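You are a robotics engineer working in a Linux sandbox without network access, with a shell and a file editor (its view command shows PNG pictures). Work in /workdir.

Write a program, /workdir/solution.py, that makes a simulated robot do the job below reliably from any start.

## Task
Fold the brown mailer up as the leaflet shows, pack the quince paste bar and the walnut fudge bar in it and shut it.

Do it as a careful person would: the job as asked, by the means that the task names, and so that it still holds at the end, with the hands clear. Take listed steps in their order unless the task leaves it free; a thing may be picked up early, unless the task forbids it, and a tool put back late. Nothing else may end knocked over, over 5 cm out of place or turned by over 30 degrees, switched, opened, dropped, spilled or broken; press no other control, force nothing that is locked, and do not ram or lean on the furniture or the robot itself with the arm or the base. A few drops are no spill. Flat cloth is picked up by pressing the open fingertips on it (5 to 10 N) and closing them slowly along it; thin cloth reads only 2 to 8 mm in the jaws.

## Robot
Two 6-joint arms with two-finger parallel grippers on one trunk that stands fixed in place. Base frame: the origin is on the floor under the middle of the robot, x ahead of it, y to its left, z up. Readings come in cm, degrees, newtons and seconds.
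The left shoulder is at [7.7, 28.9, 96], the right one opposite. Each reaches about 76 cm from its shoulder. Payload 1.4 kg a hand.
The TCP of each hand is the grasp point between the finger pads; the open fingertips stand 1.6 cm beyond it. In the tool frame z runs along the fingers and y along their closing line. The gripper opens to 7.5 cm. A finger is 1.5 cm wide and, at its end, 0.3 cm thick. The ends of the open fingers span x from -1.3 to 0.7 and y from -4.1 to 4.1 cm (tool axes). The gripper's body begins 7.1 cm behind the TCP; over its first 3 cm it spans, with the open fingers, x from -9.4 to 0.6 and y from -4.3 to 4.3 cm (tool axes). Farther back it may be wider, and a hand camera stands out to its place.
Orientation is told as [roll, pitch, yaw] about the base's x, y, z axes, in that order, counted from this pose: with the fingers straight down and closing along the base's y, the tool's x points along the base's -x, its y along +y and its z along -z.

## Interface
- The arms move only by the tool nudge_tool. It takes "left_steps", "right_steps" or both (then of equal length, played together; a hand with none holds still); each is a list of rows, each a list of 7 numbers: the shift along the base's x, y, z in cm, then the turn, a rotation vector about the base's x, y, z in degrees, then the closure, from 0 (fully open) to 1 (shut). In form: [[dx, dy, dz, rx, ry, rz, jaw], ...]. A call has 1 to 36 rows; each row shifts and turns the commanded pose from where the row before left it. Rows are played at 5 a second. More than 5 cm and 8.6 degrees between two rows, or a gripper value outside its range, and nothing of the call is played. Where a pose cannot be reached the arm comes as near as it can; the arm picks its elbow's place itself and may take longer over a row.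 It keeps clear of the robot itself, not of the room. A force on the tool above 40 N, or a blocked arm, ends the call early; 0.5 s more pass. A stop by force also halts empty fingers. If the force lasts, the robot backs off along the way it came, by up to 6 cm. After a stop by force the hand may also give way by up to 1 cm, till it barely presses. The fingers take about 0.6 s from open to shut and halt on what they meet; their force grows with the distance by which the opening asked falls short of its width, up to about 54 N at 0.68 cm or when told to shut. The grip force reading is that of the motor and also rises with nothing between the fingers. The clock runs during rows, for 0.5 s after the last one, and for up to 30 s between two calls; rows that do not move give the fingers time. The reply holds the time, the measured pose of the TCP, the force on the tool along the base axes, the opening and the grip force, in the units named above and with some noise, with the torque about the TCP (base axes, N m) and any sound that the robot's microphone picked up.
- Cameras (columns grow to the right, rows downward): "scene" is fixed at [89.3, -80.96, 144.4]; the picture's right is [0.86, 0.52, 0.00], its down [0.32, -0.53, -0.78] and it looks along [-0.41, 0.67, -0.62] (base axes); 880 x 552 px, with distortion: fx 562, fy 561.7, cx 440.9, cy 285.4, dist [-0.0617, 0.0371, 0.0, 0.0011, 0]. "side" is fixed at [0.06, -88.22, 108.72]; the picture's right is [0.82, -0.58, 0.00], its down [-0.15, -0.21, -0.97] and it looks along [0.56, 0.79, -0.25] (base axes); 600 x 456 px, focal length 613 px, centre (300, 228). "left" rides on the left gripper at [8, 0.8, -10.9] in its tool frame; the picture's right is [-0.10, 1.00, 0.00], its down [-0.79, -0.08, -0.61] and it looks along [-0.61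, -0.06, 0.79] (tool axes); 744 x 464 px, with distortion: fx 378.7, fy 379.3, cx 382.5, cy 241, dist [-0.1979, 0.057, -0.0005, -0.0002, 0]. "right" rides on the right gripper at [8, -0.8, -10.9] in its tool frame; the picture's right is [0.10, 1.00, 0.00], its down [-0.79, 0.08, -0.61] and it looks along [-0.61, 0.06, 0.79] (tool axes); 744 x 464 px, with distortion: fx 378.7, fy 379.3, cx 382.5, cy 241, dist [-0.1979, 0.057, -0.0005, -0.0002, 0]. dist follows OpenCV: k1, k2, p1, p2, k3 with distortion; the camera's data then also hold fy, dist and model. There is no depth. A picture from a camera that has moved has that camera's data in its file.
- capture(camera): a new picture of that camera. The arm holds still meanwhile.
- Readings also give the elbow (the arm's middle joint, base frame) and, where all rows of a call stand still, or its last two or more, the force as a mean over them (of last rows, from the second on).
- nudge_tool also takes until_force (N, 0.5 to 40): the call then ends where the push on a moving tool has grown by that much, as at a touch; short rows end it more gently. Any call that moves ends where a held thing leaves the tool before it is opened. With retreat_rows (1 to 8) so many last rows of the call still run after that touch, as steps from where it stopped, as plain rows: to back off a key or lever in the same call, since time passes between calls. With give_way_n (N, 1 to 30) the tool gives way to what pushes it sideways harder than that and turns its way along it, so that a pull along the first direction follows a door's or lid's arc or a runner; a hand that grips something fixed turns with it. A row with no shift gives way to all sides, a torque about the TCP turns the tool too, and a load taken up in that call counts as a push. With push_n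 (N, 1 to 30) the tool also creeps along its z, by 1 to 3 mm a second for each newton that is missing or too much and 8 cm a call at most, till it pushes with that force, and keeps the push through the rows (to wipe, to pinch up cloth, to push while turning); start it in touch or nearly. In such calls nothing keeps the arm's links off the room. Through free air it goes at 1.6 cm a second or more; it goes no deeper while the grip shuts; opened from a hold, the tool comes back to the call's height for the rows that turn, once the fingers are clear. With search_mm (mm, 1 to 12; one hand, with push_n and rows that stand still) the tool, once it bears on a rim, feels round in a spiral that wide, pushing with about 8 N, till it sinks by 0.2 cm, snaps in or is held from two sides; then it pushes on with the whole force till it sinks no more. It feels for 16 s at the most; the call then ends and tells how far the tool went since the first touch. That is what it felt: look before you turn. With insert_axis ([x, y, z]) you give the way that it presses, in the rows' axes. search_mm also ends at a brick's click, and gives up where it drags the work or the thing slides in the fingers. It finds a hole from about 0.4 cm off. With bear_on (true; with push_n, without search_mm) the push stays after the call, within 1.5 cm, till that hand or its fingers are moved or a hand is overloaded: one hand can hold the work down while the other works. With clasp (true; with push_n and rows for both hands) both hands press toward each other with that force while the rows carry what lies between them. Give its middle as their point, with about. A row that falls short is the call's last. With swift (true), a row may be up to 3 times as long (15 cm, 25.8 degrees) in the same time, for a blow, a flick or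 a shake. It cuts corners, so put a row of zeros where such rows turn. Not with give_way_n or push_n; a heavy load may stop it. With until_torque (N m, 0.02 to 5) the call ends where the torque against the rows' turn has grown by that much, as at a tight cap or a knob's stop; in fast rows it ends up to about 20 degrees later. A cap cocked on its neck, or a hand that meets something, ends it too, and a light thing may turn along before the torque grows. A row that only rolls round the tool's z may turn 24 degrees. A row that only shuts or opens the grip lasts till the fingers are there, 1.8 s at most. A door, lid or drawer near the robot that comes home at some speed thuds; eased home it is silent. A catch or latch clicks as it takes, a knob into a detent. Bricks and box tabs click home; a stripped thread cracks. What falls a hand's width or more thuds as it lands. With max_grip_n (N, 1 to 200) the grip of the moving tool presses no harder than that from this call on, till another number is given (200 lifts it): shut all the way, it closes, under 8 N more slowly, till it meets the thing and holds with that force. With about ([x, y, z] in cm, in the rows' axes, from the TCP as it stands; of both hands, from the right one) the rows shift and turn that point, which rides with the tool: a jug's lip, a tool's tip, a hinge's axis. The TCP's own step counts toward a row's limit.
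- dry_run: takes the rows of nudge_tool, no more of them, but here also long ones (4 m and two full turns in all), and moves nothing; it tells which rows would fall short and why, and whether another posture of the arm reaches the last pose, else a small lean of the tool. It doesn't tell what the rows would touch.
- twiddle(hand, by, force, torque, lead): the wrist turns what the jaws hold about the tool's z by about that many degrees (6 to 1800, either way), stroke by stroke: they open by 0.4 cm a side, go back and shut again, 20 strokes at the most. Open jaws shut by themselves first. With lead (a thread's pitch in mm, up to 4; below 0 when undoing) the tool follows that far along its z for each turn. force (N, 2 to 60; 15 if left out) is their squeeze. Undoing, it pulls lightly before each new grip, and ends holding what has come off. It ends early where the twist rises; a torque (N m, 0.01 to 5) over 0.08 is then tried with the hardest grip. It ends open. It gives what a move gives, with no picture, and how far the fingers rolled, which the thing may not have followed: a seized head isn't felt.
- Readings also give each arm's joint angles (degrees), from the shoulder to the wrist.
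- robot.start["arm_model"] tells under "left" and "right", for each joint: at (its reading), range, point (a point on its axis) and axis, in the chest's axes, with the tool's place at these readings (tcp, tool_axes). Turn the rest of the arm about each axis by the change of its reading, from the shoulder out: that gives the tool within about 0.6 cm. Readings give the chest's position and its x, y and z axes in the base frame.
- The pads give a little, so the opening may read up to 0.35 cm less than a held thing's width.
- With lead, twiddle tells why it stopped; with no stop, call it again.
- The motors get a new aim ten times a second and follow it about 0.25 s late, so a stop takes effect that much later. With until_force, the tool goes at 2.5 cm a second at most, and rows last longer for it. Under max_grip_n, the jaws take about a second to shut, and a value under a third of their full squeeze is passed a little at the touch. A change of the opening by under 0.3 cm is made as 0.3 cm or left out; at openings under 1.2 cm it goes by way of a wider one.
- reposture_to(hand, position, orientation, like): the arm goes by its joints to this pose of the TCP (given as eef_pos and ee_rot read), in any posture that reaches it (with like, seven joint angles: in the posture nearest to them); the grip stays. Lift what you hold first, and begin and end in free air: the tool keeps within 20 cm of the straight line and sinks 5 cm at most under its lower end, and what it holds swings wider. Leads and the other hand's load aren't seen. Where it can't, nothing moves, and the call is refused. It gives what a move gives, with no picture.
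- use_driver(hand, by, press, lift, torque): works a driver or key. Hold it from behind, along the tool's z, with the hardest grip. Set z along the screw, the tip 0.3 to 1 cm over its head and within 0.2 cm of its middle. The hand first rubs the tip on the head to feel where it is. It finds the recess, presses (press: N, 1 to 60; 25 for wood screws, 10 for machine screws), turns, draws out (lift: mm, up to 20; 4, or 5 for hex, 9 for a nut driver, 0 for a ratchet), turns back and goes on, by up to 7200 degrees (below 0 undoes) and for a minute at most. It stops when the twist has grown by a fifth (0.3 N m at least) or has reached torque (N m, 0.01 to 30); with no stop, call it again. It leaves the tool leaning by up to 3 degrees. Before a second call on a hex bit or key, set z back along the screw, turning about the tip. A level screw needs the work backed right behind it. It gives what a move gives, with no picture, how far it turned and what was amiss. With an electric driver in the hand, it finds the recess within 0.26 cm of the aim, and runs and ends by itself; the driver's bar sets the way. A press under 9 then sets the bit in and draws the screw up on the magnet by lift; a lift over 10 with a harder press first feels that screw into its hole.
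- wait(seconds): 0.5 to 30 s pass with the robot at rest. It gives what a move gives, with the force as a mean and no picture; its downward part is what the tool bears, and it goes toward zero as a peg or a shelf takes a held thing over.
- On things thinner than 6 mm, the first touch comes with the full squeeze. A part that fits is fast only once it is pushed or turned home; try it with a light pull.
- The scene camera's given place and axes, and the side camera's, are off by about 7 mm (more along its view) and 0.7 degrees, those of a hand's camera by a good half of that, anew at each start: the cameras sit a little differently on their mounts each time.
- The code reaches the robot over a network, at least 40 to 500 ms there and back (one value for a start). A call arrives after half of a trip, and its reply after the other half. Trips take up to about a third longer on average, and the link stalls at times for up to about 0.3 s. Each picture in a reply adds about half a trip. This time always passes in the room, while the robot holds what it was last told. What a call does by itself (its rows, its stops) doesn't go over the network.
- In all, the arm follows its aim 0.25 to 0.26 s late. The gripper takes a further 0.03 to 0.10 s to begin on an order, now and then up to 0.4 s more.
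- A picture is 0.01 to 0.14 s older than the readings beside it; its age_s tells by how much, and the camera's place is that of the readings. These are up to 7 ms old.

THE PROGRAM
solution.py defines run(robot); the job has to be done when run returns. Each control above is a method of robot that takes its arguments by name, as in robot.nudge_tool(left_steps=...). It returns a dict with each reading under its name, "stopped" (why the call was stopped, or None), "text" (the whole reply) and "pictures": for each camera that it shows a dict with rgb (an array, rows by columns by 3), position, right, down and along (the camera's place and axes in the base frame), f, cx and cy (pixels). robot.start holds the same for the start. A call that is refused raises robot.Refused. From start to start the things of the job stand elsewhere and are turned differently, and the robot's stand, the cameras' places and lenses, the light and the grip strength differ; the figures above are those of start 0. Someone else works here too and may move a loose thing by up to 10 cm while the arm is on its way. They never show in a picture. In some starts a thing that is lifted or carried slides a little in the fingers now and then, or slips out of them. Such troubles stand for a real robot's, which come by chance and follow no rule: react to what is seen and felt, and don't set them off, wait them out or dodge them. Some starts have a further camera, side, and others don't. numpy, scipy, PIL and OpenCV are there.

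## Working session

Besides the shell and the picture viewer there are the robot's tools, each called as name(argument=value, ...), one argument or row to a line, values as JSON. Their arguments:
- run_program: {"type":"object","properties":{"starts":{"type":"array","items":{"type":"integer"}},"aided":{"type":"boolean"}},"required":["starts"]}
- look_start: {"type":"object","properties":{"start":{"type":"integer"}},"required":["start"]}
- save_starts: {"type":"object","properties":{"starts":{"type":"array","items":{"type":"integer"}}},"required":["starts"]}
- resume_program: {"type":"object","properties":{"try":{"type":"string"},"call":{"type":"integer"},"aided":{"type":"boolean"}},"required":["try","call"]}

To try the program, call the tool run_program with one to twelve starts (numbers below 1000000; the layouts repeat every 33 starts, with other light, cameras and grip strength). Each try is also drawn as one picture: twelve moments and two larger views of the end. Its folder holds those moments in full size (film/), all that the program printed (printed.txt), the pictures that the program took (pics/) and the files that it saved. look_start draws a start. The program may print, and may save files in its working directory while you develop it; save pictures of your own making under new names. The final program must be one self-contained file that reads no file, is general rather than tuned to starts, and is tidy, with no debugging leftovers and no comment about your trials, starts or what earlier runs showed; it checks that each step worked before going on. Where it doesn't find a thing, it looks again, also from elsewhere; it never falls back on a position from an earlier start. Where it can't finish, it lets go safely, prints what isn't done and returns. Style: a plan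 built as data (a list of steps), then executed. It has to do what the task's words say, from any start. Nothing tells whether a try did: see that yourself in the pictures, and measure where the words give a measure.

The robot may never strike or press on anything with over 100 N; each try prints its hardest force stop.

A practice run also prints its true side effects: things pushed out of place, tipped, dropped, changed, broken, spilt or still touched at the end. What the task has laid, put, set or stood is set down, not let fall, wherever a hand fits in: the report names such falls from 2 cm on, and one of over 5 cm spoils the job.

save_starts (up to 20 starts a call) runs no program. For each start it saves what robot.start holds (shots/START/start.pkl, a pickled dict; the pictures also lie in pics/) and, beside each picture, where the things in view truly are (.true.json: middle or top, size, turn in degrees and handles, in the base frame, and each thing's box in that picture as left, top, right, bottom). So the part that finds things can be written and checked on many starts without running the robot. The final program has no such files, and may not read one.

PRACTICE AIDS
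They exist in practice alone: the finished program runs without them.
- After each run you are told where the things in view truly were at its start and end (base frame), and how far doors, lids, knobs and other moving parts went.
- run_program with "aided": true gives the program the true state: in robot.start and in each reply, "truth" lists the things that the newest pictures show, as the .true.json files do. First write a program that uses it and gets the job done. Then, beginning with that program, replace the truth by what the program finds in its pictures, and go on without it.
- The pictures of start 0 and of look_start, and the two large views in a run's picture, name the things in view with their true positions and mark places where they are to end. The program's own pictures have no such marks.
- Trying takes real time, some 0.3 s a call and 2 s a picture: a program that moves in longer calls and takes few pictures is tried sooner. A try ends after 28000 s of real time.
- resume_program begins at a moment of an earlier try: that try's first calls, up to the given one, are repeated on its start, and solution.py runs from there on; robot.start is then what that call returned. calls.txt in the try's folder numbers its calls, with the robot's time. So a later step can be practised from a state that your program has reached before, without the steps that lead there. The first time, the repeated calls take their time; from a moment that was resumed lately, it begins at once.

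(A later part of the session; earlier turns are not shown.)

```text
truly, at the end (base frame, cm): brown mailer middle [39.3, 0.2, 74.1], turned -89.0 degrees; quince paste bar middle [39.7, 0.6, 75.2], turned 90.0 degrees; brown mailer inside top [39.7, 0.2, 74.3], turned -89.0 degrees; walnut fudge bar middle [39.0, 0.1, 77.0], turned 91.0 degrees; brown mailer left wall top middle [39.1, 9.2, 80.2], turned to 93.0 degrees (shut 90.0, open 0.0); brown mailer right wall top middle [39.5, -8.8, 80.2], turned to 93.1 degrees (shut 90.0, open 0.0); brown mailer left front ear middle [35.9, 9.1, 77.1], turned to 89.5 degrees (shut 90.0, open 0.0); brown mailer right front ear middle [36.3, -8.9, 77.1], turned to 89.5 degrees (shut 90.0, open 0.0); brown mailer left outer wall middle [39.1, 9.6, 77.2], turned to 89.6 degrees (shut 90.0, open 0.0); brown mailer left lid wing middle [39.2, 8.5, 77.8], turned to 89.0 degrees (shut 90.0, open 0.0); brown mailer left inner wall middle [39.1, 8.8, 77.2], turned to 86.4 degrees (shut 90.0, open 0.0); brown mailer right outer wall middle [39.5, -9.1, 77.2], turned to 89.6 degrees (shut 90.0, open 0.0); brown mailer right lid wing middle [39.6, -8.0, 77.8], turned to 89.0 degrees (shut 90.0, open 0.0); brown mailer right inner wall middle [39.5, -8.4, 77.2], turned to 86.3 degrees (shut 90.0, open 0.0); brown mailer left back ear middle [42.2, 9.3, 77.0], turned to 89.5 degrees (shut 90.0, open 0.0); brown mailer right back ear middle [42.6, -8.7, 77.0], turned to 89.5 degrees (shut 90.0, open 0.0)
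truly, parts that move: brown mailer right outer wall turns from 90 (shut) to 0 (open) degrees: -0 at the start, -0 to 90.5 on the way, 89.6 at the end; brown mailer right wall top turns from 90 (shut) to 0 (open) degrees: 0 at the start, -1.4 to 97.6 on the way, 93.1 at the end; brown mailer right inner wall turns from 90 (shut) to 0 (open) degrees: 0 at the start, 0 to 110.4 on the way, 86.3 at the end; brown mailer right front ear turns from 90 (shut) to 0 (open) degrees: -0 at the start, -14.1 to 153.5 on the way, 89.5 at the end; brown mailer right back ear turns from 90 (shut) to 0 (open) degrees: 0 at the start, -50.5 to 150.4 on the way, 89.5 at the end; brown mailer front wall turns from 90 (shut) to 0 (open) degrees: 0 at the start, 0 to 143.1 on the way, 89.3 at the end; brown mailer back wall turns from 90 (shut) to 0 (open) degrees: -0 at the start, -0 to 154.1 on the way, 91 at the end; brown mailer right lid wing turns from 90 (shut) to 0 (open) degrees: 0 at the start, 0 to 151.7 on the way, 89 at the end
The mailer is folded, packed and shut.

start 227: the program ran to its end; ended at 1170 s after 518 calls; force stops 0; side effects: none; picture: runs/094_start227/film.png
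truly, at the start (base frame, cm): brown mailer middle [47.4, 4.2, 74.1], turned -55.0 degrees; quince paste bar middle [50.2, 30.8, 74.9], turned -150.0 degrees; brown mailer inside top [47.8, 4.5, 74.3], turned -55.0 degrees; walnut fudge bar middle [59.7, -31.3, 74.8], turned 145.0 degrees; brown mailer left front ear middle [33.8, 8.8, 74.1], turned to -0.0 degrees (shut 90.0, open 0.0); brown mailer left wall top middle [38.4, 17.2, 74.1], turned to 0.0 degrees (shut 90.0, open 0.0); brown mailer left inner wall middle [36.5, 20.0, 74.1], turned to 0.0 degrees (shut 90.0, open 0.0); brown mailer left outer wall middle [40.4, 14.4, 74.1], turned to -0.0 degrees (shut 90.0, open 0.0); brown mailer front wall middle [40.3, -0.7, 74.1], turned to 0.0 degrees (shut 90.0, open 0.0); brown mailer left back ear middle [47.9, 18.6, 74.1], turned to 0.0 degrees (shut 90.0, open 0.0); brown mailer back wall middle [54.6, 9.2, 74.1], turned to -0.0 degrees (shut 90.0, open 0.0); brown mailer left lid wing middle [55.7, 22.7, 74.1], turned to 0.0 degrees (shut 90.0, open 0.0); brown mailer right front ear middle [46.9, -10.1, 74.1], turned to -0.0 degrees (shut 90.0, open 0.0); neck gasket middle [37.6, -66.0, 74.3], turned -90.0 degrees; brown mailer lid middle [61.6, 14.1, 74.1], turned to -0.0 degrees (shut 90.0, open 0.0); brown mailer right outer wall middle [54.5, -5.9, 74.1], turned to -0.0 degrees (shut 90.0, open 0.0)
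truly, at the end (base frame, cm): brown mailer middle [39.4, -0.2, 74.1], turned -92.0 degrees; quince paste bar middle [40.0, 0.1, 75.2], turned 86.0 degrees; brown mailer inside top [39.8, -0.2, 74.3], turned -92.0 degrees; walnut fudge bar middle [39.1, -0.1, 77.0], turned -92.0 degrees; brown mailer right wall top middle [39.0, -9.2, 80.2], turned to 92.9 degrees (shut 90.0, open 0.0); brown mailer left wall top middle [39.8, 8.8, 80.2], turned to 93.1 degrees (shut 90.0, open 0.0); brown mailer right front ear middle [35.8, -9.1, 77.1], turned to 89.5 degrees (shut 90.0, open 0.0); brown mailer left front ear middle [36.6, 8.9, 77.1], turned to 89.5 degrees (shut 90.0, open 0.0); brown mailer right outer wall middle [39.0, -9.5, 77.2], turned to 89.6 degrees (shut 90.0, open 0.0); brown mailer right lid wing middle [39.1, -8.4, 77.8], turned to 89.0 degrees (shut 90.0, open 0.0); brown mailer right inner wall middle [39.0, -8.8, 77.2], turned to 86.5 degrees (shut 90.0, open 0.0); brown mailer left outer wall middle [39.8, 9.1, 77.2], turned to 89.6 degrees (shut 90.0, open 0.0); brown mailer left lid wing middle [39.9, 8.0, 77.8], turned to 89.6 degrees (shut 90.0, open 0.0); brown mailer left inner wall middle [39.8, 8.4, 77.2], turned to 86.2 degrees (shut 90.0, open 0.0); brown mailer right back ear middle [42.1, -9.3, 77.0], turned to 89.5 degrees (shut 90.0, open 0.0); brown mailer left back ear middle [42.9, 8.7, 77.0], turned to 89.5 degrees (shut 90.0, open 0.0)
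truly, parts that move: brown mailer left front ear turns from 90 (shut) to 0 (open) degrees: -0 at the start, -26.7 to 154.9 on the way, 89.5 at the end; brown mailer left wall top turns from 90 (shut) to 0 (open) degrees: 0 at the start, 0 to 99.5 on the way, 93.1 at the end; brown mailer left inner wall turns from 90 (shut) to 0 (open) degrees: 0 at the start, 0 to 106.5 on the way, 86.2 at the end; brown mailer left outer wall turns from 90 (shut) to 0 (open) degrees: -0 at the start, -0.4 to 90.4 on the way, 89.6 at the end; brown mailer front wall turns from 90 (shut) to 0 (open) degrees: 0 at the start, 0 to 147.7 on the way, 89.3 at the end; brown mailer left back ear turns from 90 (shut) to 0 (open) degrees: 0 at the start, -24.6 to 151.9 on the way, 89.5 at the end; brown mailer back wall turns from 90 (shut) to 0 (open) degrees: -0 at the start, -0.1 to 146.8 on the way, 90.9 at the end; brown mailer left lid wing turns from 90 (shut) to 0 (open) degrees: 0 at the start, -0.1 to 152.4 on the way, 89.6 at the end
The mailer is folded, packed and shut.

start 228: the program ran to its end; ended at 1183 s after 551 calls; force stops 0; side effects: none; picture: runs/094_start228/film.png
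truly, at the start (base frame, cm): brown mailer middle [41.5, 4.7, 74.1], turned -96.0 degrees; quince paste bar middle [42.7, 35.6, 74.9], turned -150.0 degrees; brown mailer inside top [41.9, 4.7, 74.3], turned -96.0 degrees; walnut fudge bar middle [43.7, -32.4, 74.8], turned -103.0 degrees; brown mailer left front ear middle [34.2, 17.1, 74.1], turned to -0.0 degrees (shut 90.0, open 0.0); brown mailer front wall middle [32.9, 5.7, 74.1], turned to 0.0 degrees (shut 90.0, open 0.0); brown mailer right front ear middle [31.8, -5.8, 74.1], turned to -0.0 degrees (shut 90.0, open 0.0); brown mailer left outer wall middle [42.8, 17.1, 74.1], turned to -0.0 degrees (shut 90.0, open 0.0); brown mailer left wall top middle [43.2, 20.4, 74.1], turned to 0.0 degrees (shut 90.0, open 0.0); brown mailer left inner wall middle [43.5, 23.7, 74.1], turned to 0.0 degrees (shut 90.0, open 0.0); brown mailer right wall top middle [39.8, -11.0, 74.1], turned to 0.0 degrees (shut 90.0, open 0.0); brown mailer right outer wall middle [40.2, -7.6, 74.1], turned to -0.0 degrees (shut 90.0, open 0.0); brown mailer right inner wall middle [39.5, -14.3, 74.1], turned to 0.0 degrees (shut 90.0, open 0.0); brown mailer left back ear middle [51.3, 15.3, 74.1], turned to 0.0 degrees (shut 90.0, open 0.0); brown mailer back wall middle [50.2, 3.8, 74.1], turned to -0.0 degrees (shut 90.0, open 0.0); brown mailer right back ear middle [48.8, -7.6, 74.1], turned to 0.0 degrees (shut 90.0, open 0.0)
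truly, at the end (base frame, cm): brown mailer middle [37.5, 0.0, 74.1], turned -86.0 degrees; quince paste bar middle [38.0, 0.1, 75.2], turned 92.0 degrees; brown mailer inside top [37.9, 0.1, 74.3], turned -86.0 degrees; walnut fudge bar middle [37.6, 0.0, 77.0], turned -86.0 degrees; brown mailer left wall top middle [36.8, 9.0, 80.2], turned to 93.1 degrees (shut 90.0, open 0.0); brown mailer right wall top middle [38.2, -9.0, 80.2], turned to 92.8 degrees (shut 90.0, open 0.0); brown mailer left front ear middle [33.7, 8.8, 77.1], turned to 89.5 degrees (shut 90.0, open 0.0); brown mailer left outer wall middle [36.8, 9.4, 77.2], turned to 89.6 degrees (shut 90.0, open 0.0); brown mailer left lid wing middle [37.0, 8.2, 77.8], turned to 89.5 degrees (shut 90.0, open 0.0); brown mailer right front ear middle [35.1, -9.2, 77.1], turned to 89.5 degrees (shut 90.0, open 0.0); brown mailer left inner wall middle [36.9, 8.7, 77.2], turned to 86.2 degrees (shut 90.0, open 0.0); brown mailer right outer wall middle [38.3, -9.3, 77.2], turned to 89.6 degrees (shut 90.0, open 0.0); brown mailer right lid wing middle [38.3, -8.2, 77.8], turned to 89.0 degrees (shut 90.0, open 0.0); brown mailer left back ear middle [39.9, 9.3, 77.0], turned to 89.5 degrees (shut 90.0, open 0.0); brown mailer right inner wall middle [38.2, -8.6, 77.2], turned to 86.5 degrees (shut 90.0, open 0.0); brown mailer right back ear middle [41.3, -8.7, 77.0], turned to 89.5 degrees (shut 90.0, open 0.0)
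truly, parts that move: brown mailer left front ear turns from 90 (shut) to 0 (open) degrees: -0 at the start, -13.8 to 152.7 on the way, 89.5 at the end; brown mailer front wall turns from 90 (shut) to 0 (open) degrees: 0 at the start, 0 to 143 on the way, 89.3 at the end; brown mailer right front ear turns from 90 (shut) to 0 (open) degrees: -0 at the start, -13.8 to 151.2 on the way, 89.5 at the end; brown mailer left outer wall turns from 90 (shut) to 0 (open) degrees: -0 at the start, -0.4 to 90.4 on the way, 89.6 at the end; brown mailer left wall top turns from 90 (shut) to 0 (open) degrees: 0 at the start, -1.3 to 98.6 on the way, 93.1 at the end; brown mailer left inner wall turns from 90 (shut) to 0 (open) degrees: 0 at the start, 0 to 107.4 on the way, 86.2 at the end; brown mailer right wall top turns from 90 (shut) to 0 (open) degrees: 0 at the start, 0 to 98.9 on the way, 92.8 at the end; brown mailer right outer wall turns from 90 (shut) to 0 (open) degrees: -0 at the start, -0.1 to 90.4 on the way, 89.6 at the end
lay the blank crosswise: the left hand has strayed from its way
lay the blank crosswise: the left hand has strayed from its way
The mailer is folded, packed and shut.

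start 229: the program ran to its end; ended at 1018 s after 524 calls; force stops 0; side effects: none; picture: runs/094_start229/film.png
truly, at the start (base frame, cm): brown mailer middle [47.2, -16.6, 74.1], turned 15.0 degrees; quince paste bar middle [63.0, 20.1, 74.9], turned 48.0 degrees; brown mailer inside top [47.1, -16.3, 74.3], turned 15.0 degrees; walnut fudge bar middle [40.5, -32.8, 74.8], turned -169.0 degrees; brown mailer left inner wall middle [28.7, -21.5, 74.1], turned to -0.0 degrees (shut 90.0, open 0.0); brown mailer left wall top middle [31.9, -20.7, 74.1], turned to -0.0 degrees (shut 90.0, open 0.0); brown mailer left outer wall middle [35.2, -19.8, 74.1], turned to -0.0 degrees (shut 90.0, open 0.0); brown mailer left front ear middle [38.2, -27.9, 74.1], turned to -0.0 degrees (shut 90.0, open 0.0); brown mailer left back ear middle [33.9, -11.3, 74.1], turned to 0.0 degrees (shut 90.0, open 0.0); brown mailer front wall middle [49.4, -25.0, 74.1], turned to 0.0 degrees (shut 90.0, open 0.0); brown mailer back wall middle [44.9, -8.2, 74.1], turned to -0.0 degrees (shut 90.0, open 0.0); brown mailer left lid wing middle [32.6, -2.6, 74.1], turned to 0.0 degrees (shut 90.0, open 0.0); brown mailer lid middle [42.7, 0.0, 74.1], turned to -0.0 degrees (shut 90.0, open 0.0); brown mailer right front ear middle [60.5, -22.0, 74.1], turned to -0.0 degrees (shut 90.0, open 0.0); brown mailer right outer wall middle [59.1, -13.5, 74.1], turned to -0.0 degrees (shut 90.0, open 0.0); brown mailer right back ear middle [56.1, -5.4, 74.1], turned to 0.0 degrees (shut 90.0, open 0.0)
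truly, at the end (base frame, cm): brown mailer middle [40.7, -0.1, 74.1], turned -85.0 degrees; quince paste bar middle [40.8, 0.4, 75.2], turned -86.0 degrees; brown mailer inside top [41.1, -0.1, 74.3], turned -85.0 degrees; walnut fudge bar middle [40.6, -0.2, 77.0], turned -86.0 degrees; brown mailer left wall top middle [40.0, 8.8, 80.2], turned to 93.3 degrees (shut 90.0, open 0.0); brown mailer right wall top middle [41.4, -9.1, 80.2], turned to 92.8 degrees (shut 90.0, open 0.0); brown mailer left front ear middle [36.8, 8.6, 77.1], turned to 89.5 degrees (shut 90.0, open 0.0); brown mailer right front ear middle [38.2, -9.4, 77.1], turned to 89.5 degrees (shut 90.0, open 0.0); brown mailer left outer wall middle [39.9, 9.2, 77.2], turned to 89.6 degrees (shut 90.0, open 0.0); brown mailer left lid wing middle [40.1, 8.1, 77.8], turned to 89.0 degrees (shut 90.0, open 0.0); brown mailer left inner wall middle [40.0, 8.5, 77.2], turned to 86.0 degrees (shut 90.0, open 0.0); brown mailer right outer wall middle [41.4, -9.5, 77.2], turned to 89.6 degrees (shut 90.0, open 0.0); brown mailer right lid wing middle [41.4, -8.4, 77.8], turned to 89.0 degrees (shut 90.0, open 0.0); brown mailer right inner wall middle [41.4, -8.8, 77.2], turned to 86.5 degrees (shut 90.0, open 0.0); brown mailer left back ear middle [43.1, 9.1, 77.0], turned to 89.5 degrees (shut 90.0, open 0.0); brown mailer right back ear middle [44.5, -8.9, 77.0], turned to 89.5 degrees (shut 90.0, open 0.0)
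truly, parts that move: brown mailer left inner wall turns from 90 (shut) to 0 (open) degrees: -0 at the start, -0 to 106.4 on the way, 86 at the end; brown mailer left wall top turns from 90 (shut) to 0 (open) degrees: -0 at the start, -0 to 99.6 on the way, 93.3 at the end; brown mailer left outer wall turns from 90 (shut) to 0 (open) degrees: -0 at the start, -0 to 90.4 on the way, 89.6 at the end; brown mailer left front ear turns from 90 (shut) to 0 (open) degrees: -0 at the start, -19.8 to 152.4 on the way, 89.5 at the end; brown mailer left back ear turns from 90 (shut) to 0 (open) degrees: 0 at the start, -27.8 to 149.9 on the way, 89.5 at the end; brown mailer front wall turns from 90 (shut) to 0 (open) degrees: 0 at the start, 0 to 145.2 on the way, 89.3 at the end; brown mailer back wall turns from 90 (shut) to 0 (open) degrees: -0 at the start, -0 to 148.2 on the way, 90.9 at the end; brown mailer left lid wing turns from 90 (shut) to 0 (open) degrees: 0 at the start, -0.4 to 149.9 on the way, 89 at the end
The mailer is folded, packed and shut.

start 230: the program ran to its end; ended at 1070 s after 518 calls; force stops 0; side effects: none; picture: runs/094_start230/film.png
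truly, at the start (base frame, cm): brown mailer middle [40.1, -8.1, 74.1], turned -126.0 degrees; quince paste bar middle [44.4, 33.7, 74.9], turned -155.0 degrees; brown mailer inside top [40.4, -8.3, 74.3], turned -126.0 degrees; walnut fudge bar middle [43.7, -36.1, 74.8], turned -166.0 degrees; brown mailer right outer wall middle [32.8, -18.1, 74.1], turned to -0.0 degrees (shut 90.0, open 0.0); brown mailer right wall top middle [30.8, -20.8, 74.1], turned to 0.0 degrees (shut 90.0, open 0.0); brown mailer right front ear middle [26.4, -12.3, 74.1], turned to -0.0 degrees (shut 90.0, open 0.0); brown mailer right inner wall middle [28.8, -23.5, 74.1], turned to 0.0 degrees (shut 90.0, open 0.0); brown mailer right back ear middle [40.2, -22.4, 74.1], turned to 0.0 degrees (shut 90.0, open 0.0); brown mailer front wall middle [33.1, -2.9, 74.1], turned to 0.0 degrees (shut 90.0, open 0.0); brown mailer back wall middle [47.1, -13.3, 74.1], turned to -0.0 degrees (shut 90.0, open 0.0); brown mailer right lid wing middle [47.9, -26.8, 74.1], turned to 0.0 degrees (shut 90.0, open 0.0); brown mailer lid middle [54.0, -18.3, 74.1], turned to -0.0 degrees (shut 90.0, open 0.0); brown mailer left front ear middle [40.0, 6.2, 74.1], turned to -0.0 degrees (shut 90.0, open 0.0); brown mailer left outer wall middle [47.5, 1.9, 74.1], turned to -0.0 degrees (shut 90.0, open 0.0); brown mailer left back ear middle [53.8, -3.9, 74.1], turned to 0.0 degrees (shut 90.0, open 0.0)
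truly, at the end (base frame, cm): brown mailer middle [39.7, -0.1, 74.1], turned -93.0 degrees; quince paste bar middle [40.4, 0.2, 75.2], turned 87.0 degrees; brown mailer inside top [40.1, -0.1, 74.3], turned -93.0 degrees; walnut fudge bar middle [39.8, 0.1, 77.0], turned -92.0 degrees; brown mailer right wall top middle [39.2, -9.1, 80.2], turned to 93.0 degrees (shut 90.0, open 0.0); brown mailer left wall top middle [40.3, 8.9, 80.2], turned to 93.3 degrees (shut 90.0, open 0.0); brown mailer right front ear middle [36.1, -8.9, 77.1], turned to 89.5 degrees (shut 90.0, open 0.0); brown mailer left front ear middle [37.1, 9.1, 77.1], turned to 89.5 degrees (shut 90.0, open 0.0); brown mailer right outer wall middle [39.2, -9.4, 77.2], turned to 89.6 degrees (shut 90.0, open 0.0); brown mailer right lid wing middle [39.4, -8.3, 77.8], turned to 89.0 degrees (shut 90.0, open 0.0); brown mailer right inner wall middle [39.3, -8.7, 77.2], turned to 86.3 degrees (shut 90.0, open 0.0); brown mailer left outer wall middle [40.3, 9.3, 77.2], turned to 89.6 degrees (shut 90.0, open 0.0); brown mailer left lid wing middle [40.3, 8.2, 77.8], turned to 89.0 degrees (shut 90.0, open 0.0); brown mailer left inner wall middle [40.2, 8.6, 77.2], turned to 86.0 degrees (shut 90.0, open 0.0); brown mailer right back ear middle [42.3, -9.2, 77.0], turned to 89.5 degrees (shut 90.0, open 0.0); brown mailer left back ear middle [43.4, 8.8, 77.0], turned to 89.5 degrees (shut 90.0, open 0.0)
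truly, parts that move: brown mailer right outer wall turns from 90 (shut) to 0 (open) degrees: -0 at the start, -0 to 90.5 on the way, 89.6 at the end; brown mailer right wall top turns from 90 (shut) to 0 (open) degrees: 0 at the start, -1.3 to 98 on the way, 93 at the end; brown mailer right front ear turns from 90 (shut) to 0 (open) degrees: -0 at the start, -23.7 to 158.1 on the way, 89.5 at the end; brown mailer right inner wall turns from 90 (shut) to 0 (open) degrees: 0 at the start, 0 to 110.4 on the way, 86.3 at the end; brown mailer right back ear turns from 90 (shut) to 0 (open) degrees: 0 at the start, -27.6 to 149.2 on the way, 89.5 at the end; brown mailer front wall turns from 90 (shut) to 0 (open) degrees: 0 at the start, 0 to 146.7 on the way, 89.3 at the end; brown mailer back wall turns from 90 (shut) to 0 (open) degrees: -0 at the start, -0 to 147.7 on the way, 90.9 at the end; brown mailer right lid wing turns from 90 (shut) to 0 (open) degrees: 0 at the start, 0 to 152.5 on the way, 89 at the end
The mailer is folded, packed and shut.

start 231: the program ran to its end; ended at 1073 s after 528 calls; force stops 0; side effects: none; picture: runs/094_start231/film.png
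truly, at the start (base frame, cm): brown mailer middle [47.2, -0.8, 74.1], turned -54.0 degrees; quince paste bar middle [48.4, 34.0, 74.9], turned -13.0 degrees; brown mailer inside top [47.5, -0.6, 74.3], turned -54.0 degrees; walnut fudge bar middle [59.0, -49.2, 74.8], turned -31.0 degrees; brown mailer left front ear middle [33.5, 3.4, 74.1], turned to -0.0 degrees (shut 90.0, open 0.0); brown mailer left wall top middle [37.9, 11.9, 74.1], turned to 0.0 degrees (shut 90.0, open 0.0); brown mailer left inner wall middle [36.0, 14.6, 74.1], turned to 0.0 degrees (shut 90.0, open 0.0); brown mailer left outer wall middle [39.9, 9.2, 74.1], turned to -0.0 degrees (shut 90.0, open 0.0); brown mailer left back ear middle [47.4, 13.5, 74.1], turned to 0.0 degrees (shut 90.0, open 0.0); brown mailer front wall middle [40.2, -5.9, 74.1], turned to 0.0 degrees (shut 90.0, open 0.0); brown mailer back wall middle [54.3, 4.3, 74.1], turned to -0.0 degrees (shut 90.0, open 0.0); neck gasket middle [42.6, -76.0, 74.3], turned -90.0 degrees; brown mailer left lid wing middle [55.1, 17.8, 74.1], turned to 0.0 degrees (shut 90.0, open 0.0); brown mailer right front ear middle [47.0, -15.2, 74.1], turned to -0.0 degrees (shut 90.0, open 0.0); brown mailer lid middle [61.2, 9.3, 74.1], turned to -0.0 degrees (shut 90.0, open 0.0); brown mailer right outer wall middle [54.5, -10.9, 74.1], turned to -0.0 degrees (shut 90.0, open 0.0)
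truly, at the end (base frame, cm): brown mailer middle [40.1, 0.8, 74.1], turned -87.0 degrees; quince paste bar middle [40.5, 0.9, 75.2], turned -89.0 degrees; brown mailer inside top [40.5, 0.8, 74.3], turned -87.0 degrees; walnut fudge bar middle [40.1, 1.0, 77.0], turned 93.0 degrees; brown mailer left wall top middle [39.6, 9.8, 80.2], turned to 93.2 degrees (shut 90.0, open 0.0); brown mailer right wall top middle [40.6, -8.2, 80.2], turned to 92.9 degrees (shut 90.0, open 0.0); brown mailer left front ear middle [36.4, 9.6, 77.1], turned to 89.5 degrees (shut 90.0, open 0.0); brown mailer right front ear middle [37.4, -8.4, 77.1], turned to 89.5 degrees (shut 90.0, open 0.0); brown mailer left outer wall middle [39.6, 10.1, 77.2], turned to 89.6 degrees (shut 90.0, open 0.0); brown mailer left lid wing middle [39.7, 9.0, 77.8], turned to 89.2 degrees (shut 90.0, open 0.0); brown mailer left inner wall middle [39.6, 9.4, 77.2], turned to 86.1 degrees (shut 90.0, open 0.0); brown mailer right outer wall middle [40.6, -8.6, 77.2], turned to 89.6 degrees (shut 90.0, open 0.0); brown mailer right lid wing middle [40.6, -7.4, 77.8], turned to 89.5 degrees (shut 90.0, open 0.0); brown mailer right inner wall middle [40.5, -7.9, 77.2], turned to 86.4 degrees (shut 90.0, open 0.0); brown mailer left back ear middle [42.7, 9.9, 77.0], turned to 89.5 degrees (shut 90.0, open 0.0); brown mailer right back ear middle [43.7, -8.1, 77.0], turned to 89.5 degrees (shut 90.0, open 0.0)
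truly, parts that move: brown mailer left front ear turns from 90 (shut) to 0 (open) degrees: -0 at the start, -30.2 to 156.8 on the way, 89.5 at the end; brown mailer left wall top turns from 90 (shut) to 0 (open) degrees: 0 at the start, 0 to 99.5 on the way, 93.2 at the end; brown mailer left inner wall turns from 90 (shut) to 0 (open) degrees: 0 at the start, 0 to 106.1 on the way, 86.1 at the end; brown mailer left outer wall turns from 90 (shut) to 0 (open) degrees: -0 at the start, -0.2 to 90.4 on the way, 89.6 at the end; brown mailer left back ear turns from 90 (shut) to 0 (open) degrees: 0 at the start, -28.7 to 154.7 on the way, 89.5 at the end; brown mailer front wall turns from 90 (shut) to 0 (open) degrees: 0 at the start, 0 to 149.1 on the way, 89.3 at the end; brown mailer back wall turns from 90 (shut) to 0 (open) degrees: -0 at the start, -0 to 148.5 on the way, 90.9 at the end; brown mailer left lid wing turns from 90 (shut) to 0 (open) degrees: 0 at the start, -0.3 to 151.5 on the way, 89.2 at the end
The mailer is folded, packed and shut.

start 232: the program ran to its end; ended at 1091 s after 517 calls; force stops 0; side effects: none; picture: runs/094_start232/film.png
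truly, at the start (base frame, cm): brown mailer middle [38.7, -9.2, 74.1], turned -118.0 degrees; quince paste bar middle [45.6, 25.8, 74.9], turned -127.0 degrees; brown mailer inside top [39.0, -9.4, 74.3], turned -118.0 degrees; walnut fudge bar middle [46.0, -40.2, 74.8], turned -36.0 degrees; brown mailer right outer wall middle [32.9, -20.2, 74.1], turned to -0.0 degrees (shut 90.0, open 0.0); brown mailer right wall top middle [31.3, -23.2, 74.1], turned to 0.0 degrees (shut 90.0, open 0.0); brown mailer left front ear middle [36.5, 5.0, 74.1], turned to -0.0 degrees (shut 90.0, open 0.0); brown mailer right back ear middle [40.9, -23.4, 74.1], turned to 0.0 degrees (shut 90.0, open 0.0); brown mailer right inner wall middle [29.8, -26.1, 74.1], turned to 0.0 degrees (shut 90.0, open 0.0); brown mailer right front ear middle [25.7, -15.4, 74.1], turned to -0.0 degrees (shut 90.0, open 0.0); brown mailer front wall middle [31.0, -5.2, 74.1], turned to -0.0 degrees (shut 90.0, open 0.0); brown mailer left outer wall middle [44.5, 1.8, 74.1], turned to -0.0 degrees (shut 90.0, open 0.0); brown mailer back wall middle [46.4, -13.3, 74.1], turned to -0.0 degrees (shut 90.0, open 0.0); brown mailer left wall top middle [46.1, 4.8, 74.1], turned to 0.0 degrees (shut 90.0, open 0.0); brown mailer left inner wall middle [47.6, 7.7, 74.1], turned to 0.0 degrees (shut 90.0, open 0.0); brown mailer right lid wing middle [49.1, -26.5, 74.1], turned to 0.0 degrees (shut 90.0, open 0.0)
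truly, at the end (base frame, cm): brown mailer middle [38.1, -0.3, 74.1], turned -87.0 degrees; quince paste bar middle [38.6, -0.1, 75.2], turned 93.0 degrees; brown mailer inside top [38.5, -0.2, 74.3], turned -87.0 degrees; walnut fudge bar middle [38.1, -0.4, 77.0], turned 94.0 degrees; brown mailer right wall top middle [38.6, -9.3, 80.2], turned to 93.1 degrees (shut 90.0, open 0.0); brown mailer left wall top middle [37.6, 8.8, 80.2], turned to 93.3 degrees (shut 90.0, open 0.0); brown mailer right front ear middle [35.4, -9.4, 77.1], turned to 89.5 degrees (shut 90.0, open 0.0); brown mailer left front ear middle [34.5, 8.6, 77.1], turned to 89.5 degrees (shut 90.0, open 0.0); brown mailer right outer wall middle [38.6, -9.6, 77.2], turned to 89.6 degrees (shut 90.0, open 0.0); brown mailer right lid wing middle [38.7, -8.5, 77.8], turned to 89.4 degrees (shut 90.0, open 0.0); brown mailer left outer wall middle [37.6, 9.1, 77.2], turned to 89.6 degrees (shut 90.0, open 0.0); brown mailer right inner wall middle [38.6, -8.9, 77.2], turned to 86.3 degrees (shut 90.0, open 0.0); brown mailer left lid wing middle [37.8, 8.0, 77.8], turned to 89.2 degrees (shut 90.0, open 0.0); brown mailer left inner wall middle [37.7, 8.4, 77.2], turned to 86.0 degrees (shut 90.0, open 0.0); brown mailer right back ear middle [41.7, -9.1, 77.0], turned to 89.5 degrees (shut 90.0, open 0.0); brown mailer left back ear middle [40.7, 8.9, 77.0], turned to 89.5 degrees (shut 90.0, open 0.0)
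truly, parts that move: brown mailer right outer wall turns from 90 (shut) to 0 (open) degrees: -0 at the start, -0 to 90.4 on the way, 89.6 at the end; brown mailer right wall top turns from 90 (shut) to 0 (open) degrees: 0 at the start, -1.6 to 98.8 on the way, 93.1 at the end; brown mailer left front ear turns from 90 (shut) to 0 (open) degrees: -0 at the start, -27 to 152.6 on the way, 89.5 at the end; brown mailer right back ear turns from 90 (shut) to 0 (open) degrees: 0 at the start, -34.3 to 147.8 on the way, 89.5 at the end; brown mailer right inner wall turns from 90 (shut) to 0 (open) degrees: 0 at the start, 0 to 105.7 on the way, 86.3 at the end; brown mailer right front ear turns from 90 (shut) to 0 (open) degrees: -0 at the start, -27 to 156.3 on the way, 89.5 at the end; brown mailer front wall turns from 90 (shut) to 0 (open) degrees: -0 at the start, -0 to 147.8 on the way, 89.3 at the end; brown mailer left outer wall turns from 90 (shut) to 0 (open) degrees: -0 at the start, -0 to 90.4 on the way, 89.6 at the end
The mailer is folded, packed and shut.
```

```bash
cd /workdir; python3 dev/ends.py 094; cmp solution.py runs/094_start232/solution.py && echo identical; ls runs/093_start211/pics | tail -60 | grep png | tr '\n' ' '
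```

```text
identical
475_right.png 477_right.png 479_right.png 484_scene.png 485_left.png 493_scene.png 494_left.png 495_right.png 497_right.png 499_scene.png 500_left.png 501_right.png 523_scene.png 524_left.png 525_right.png 547_scene.png 548_left.png 549_right.png 559_scene.png 560_left.png 561_right.png 574_scene.png 575_left.png 576_right.png 580_scene.png 581_left.png 582_right.png 603_scene.png 604_left.png 605_right.png 
```

View /workdir/view/ends.jpg

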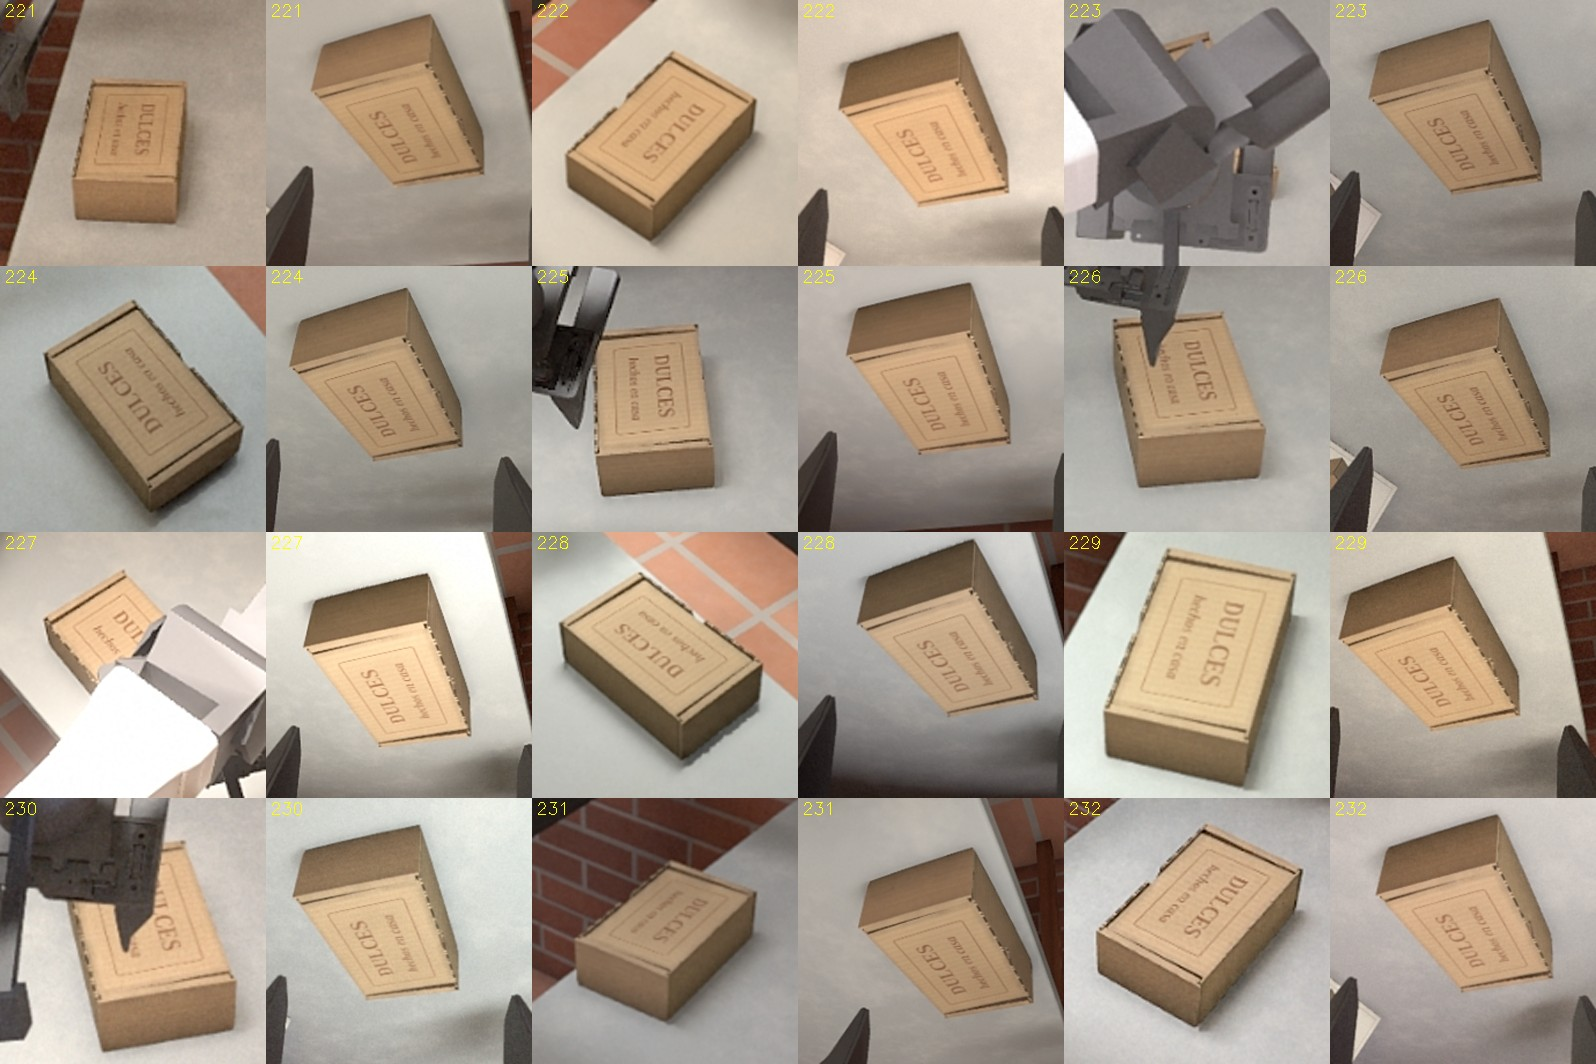

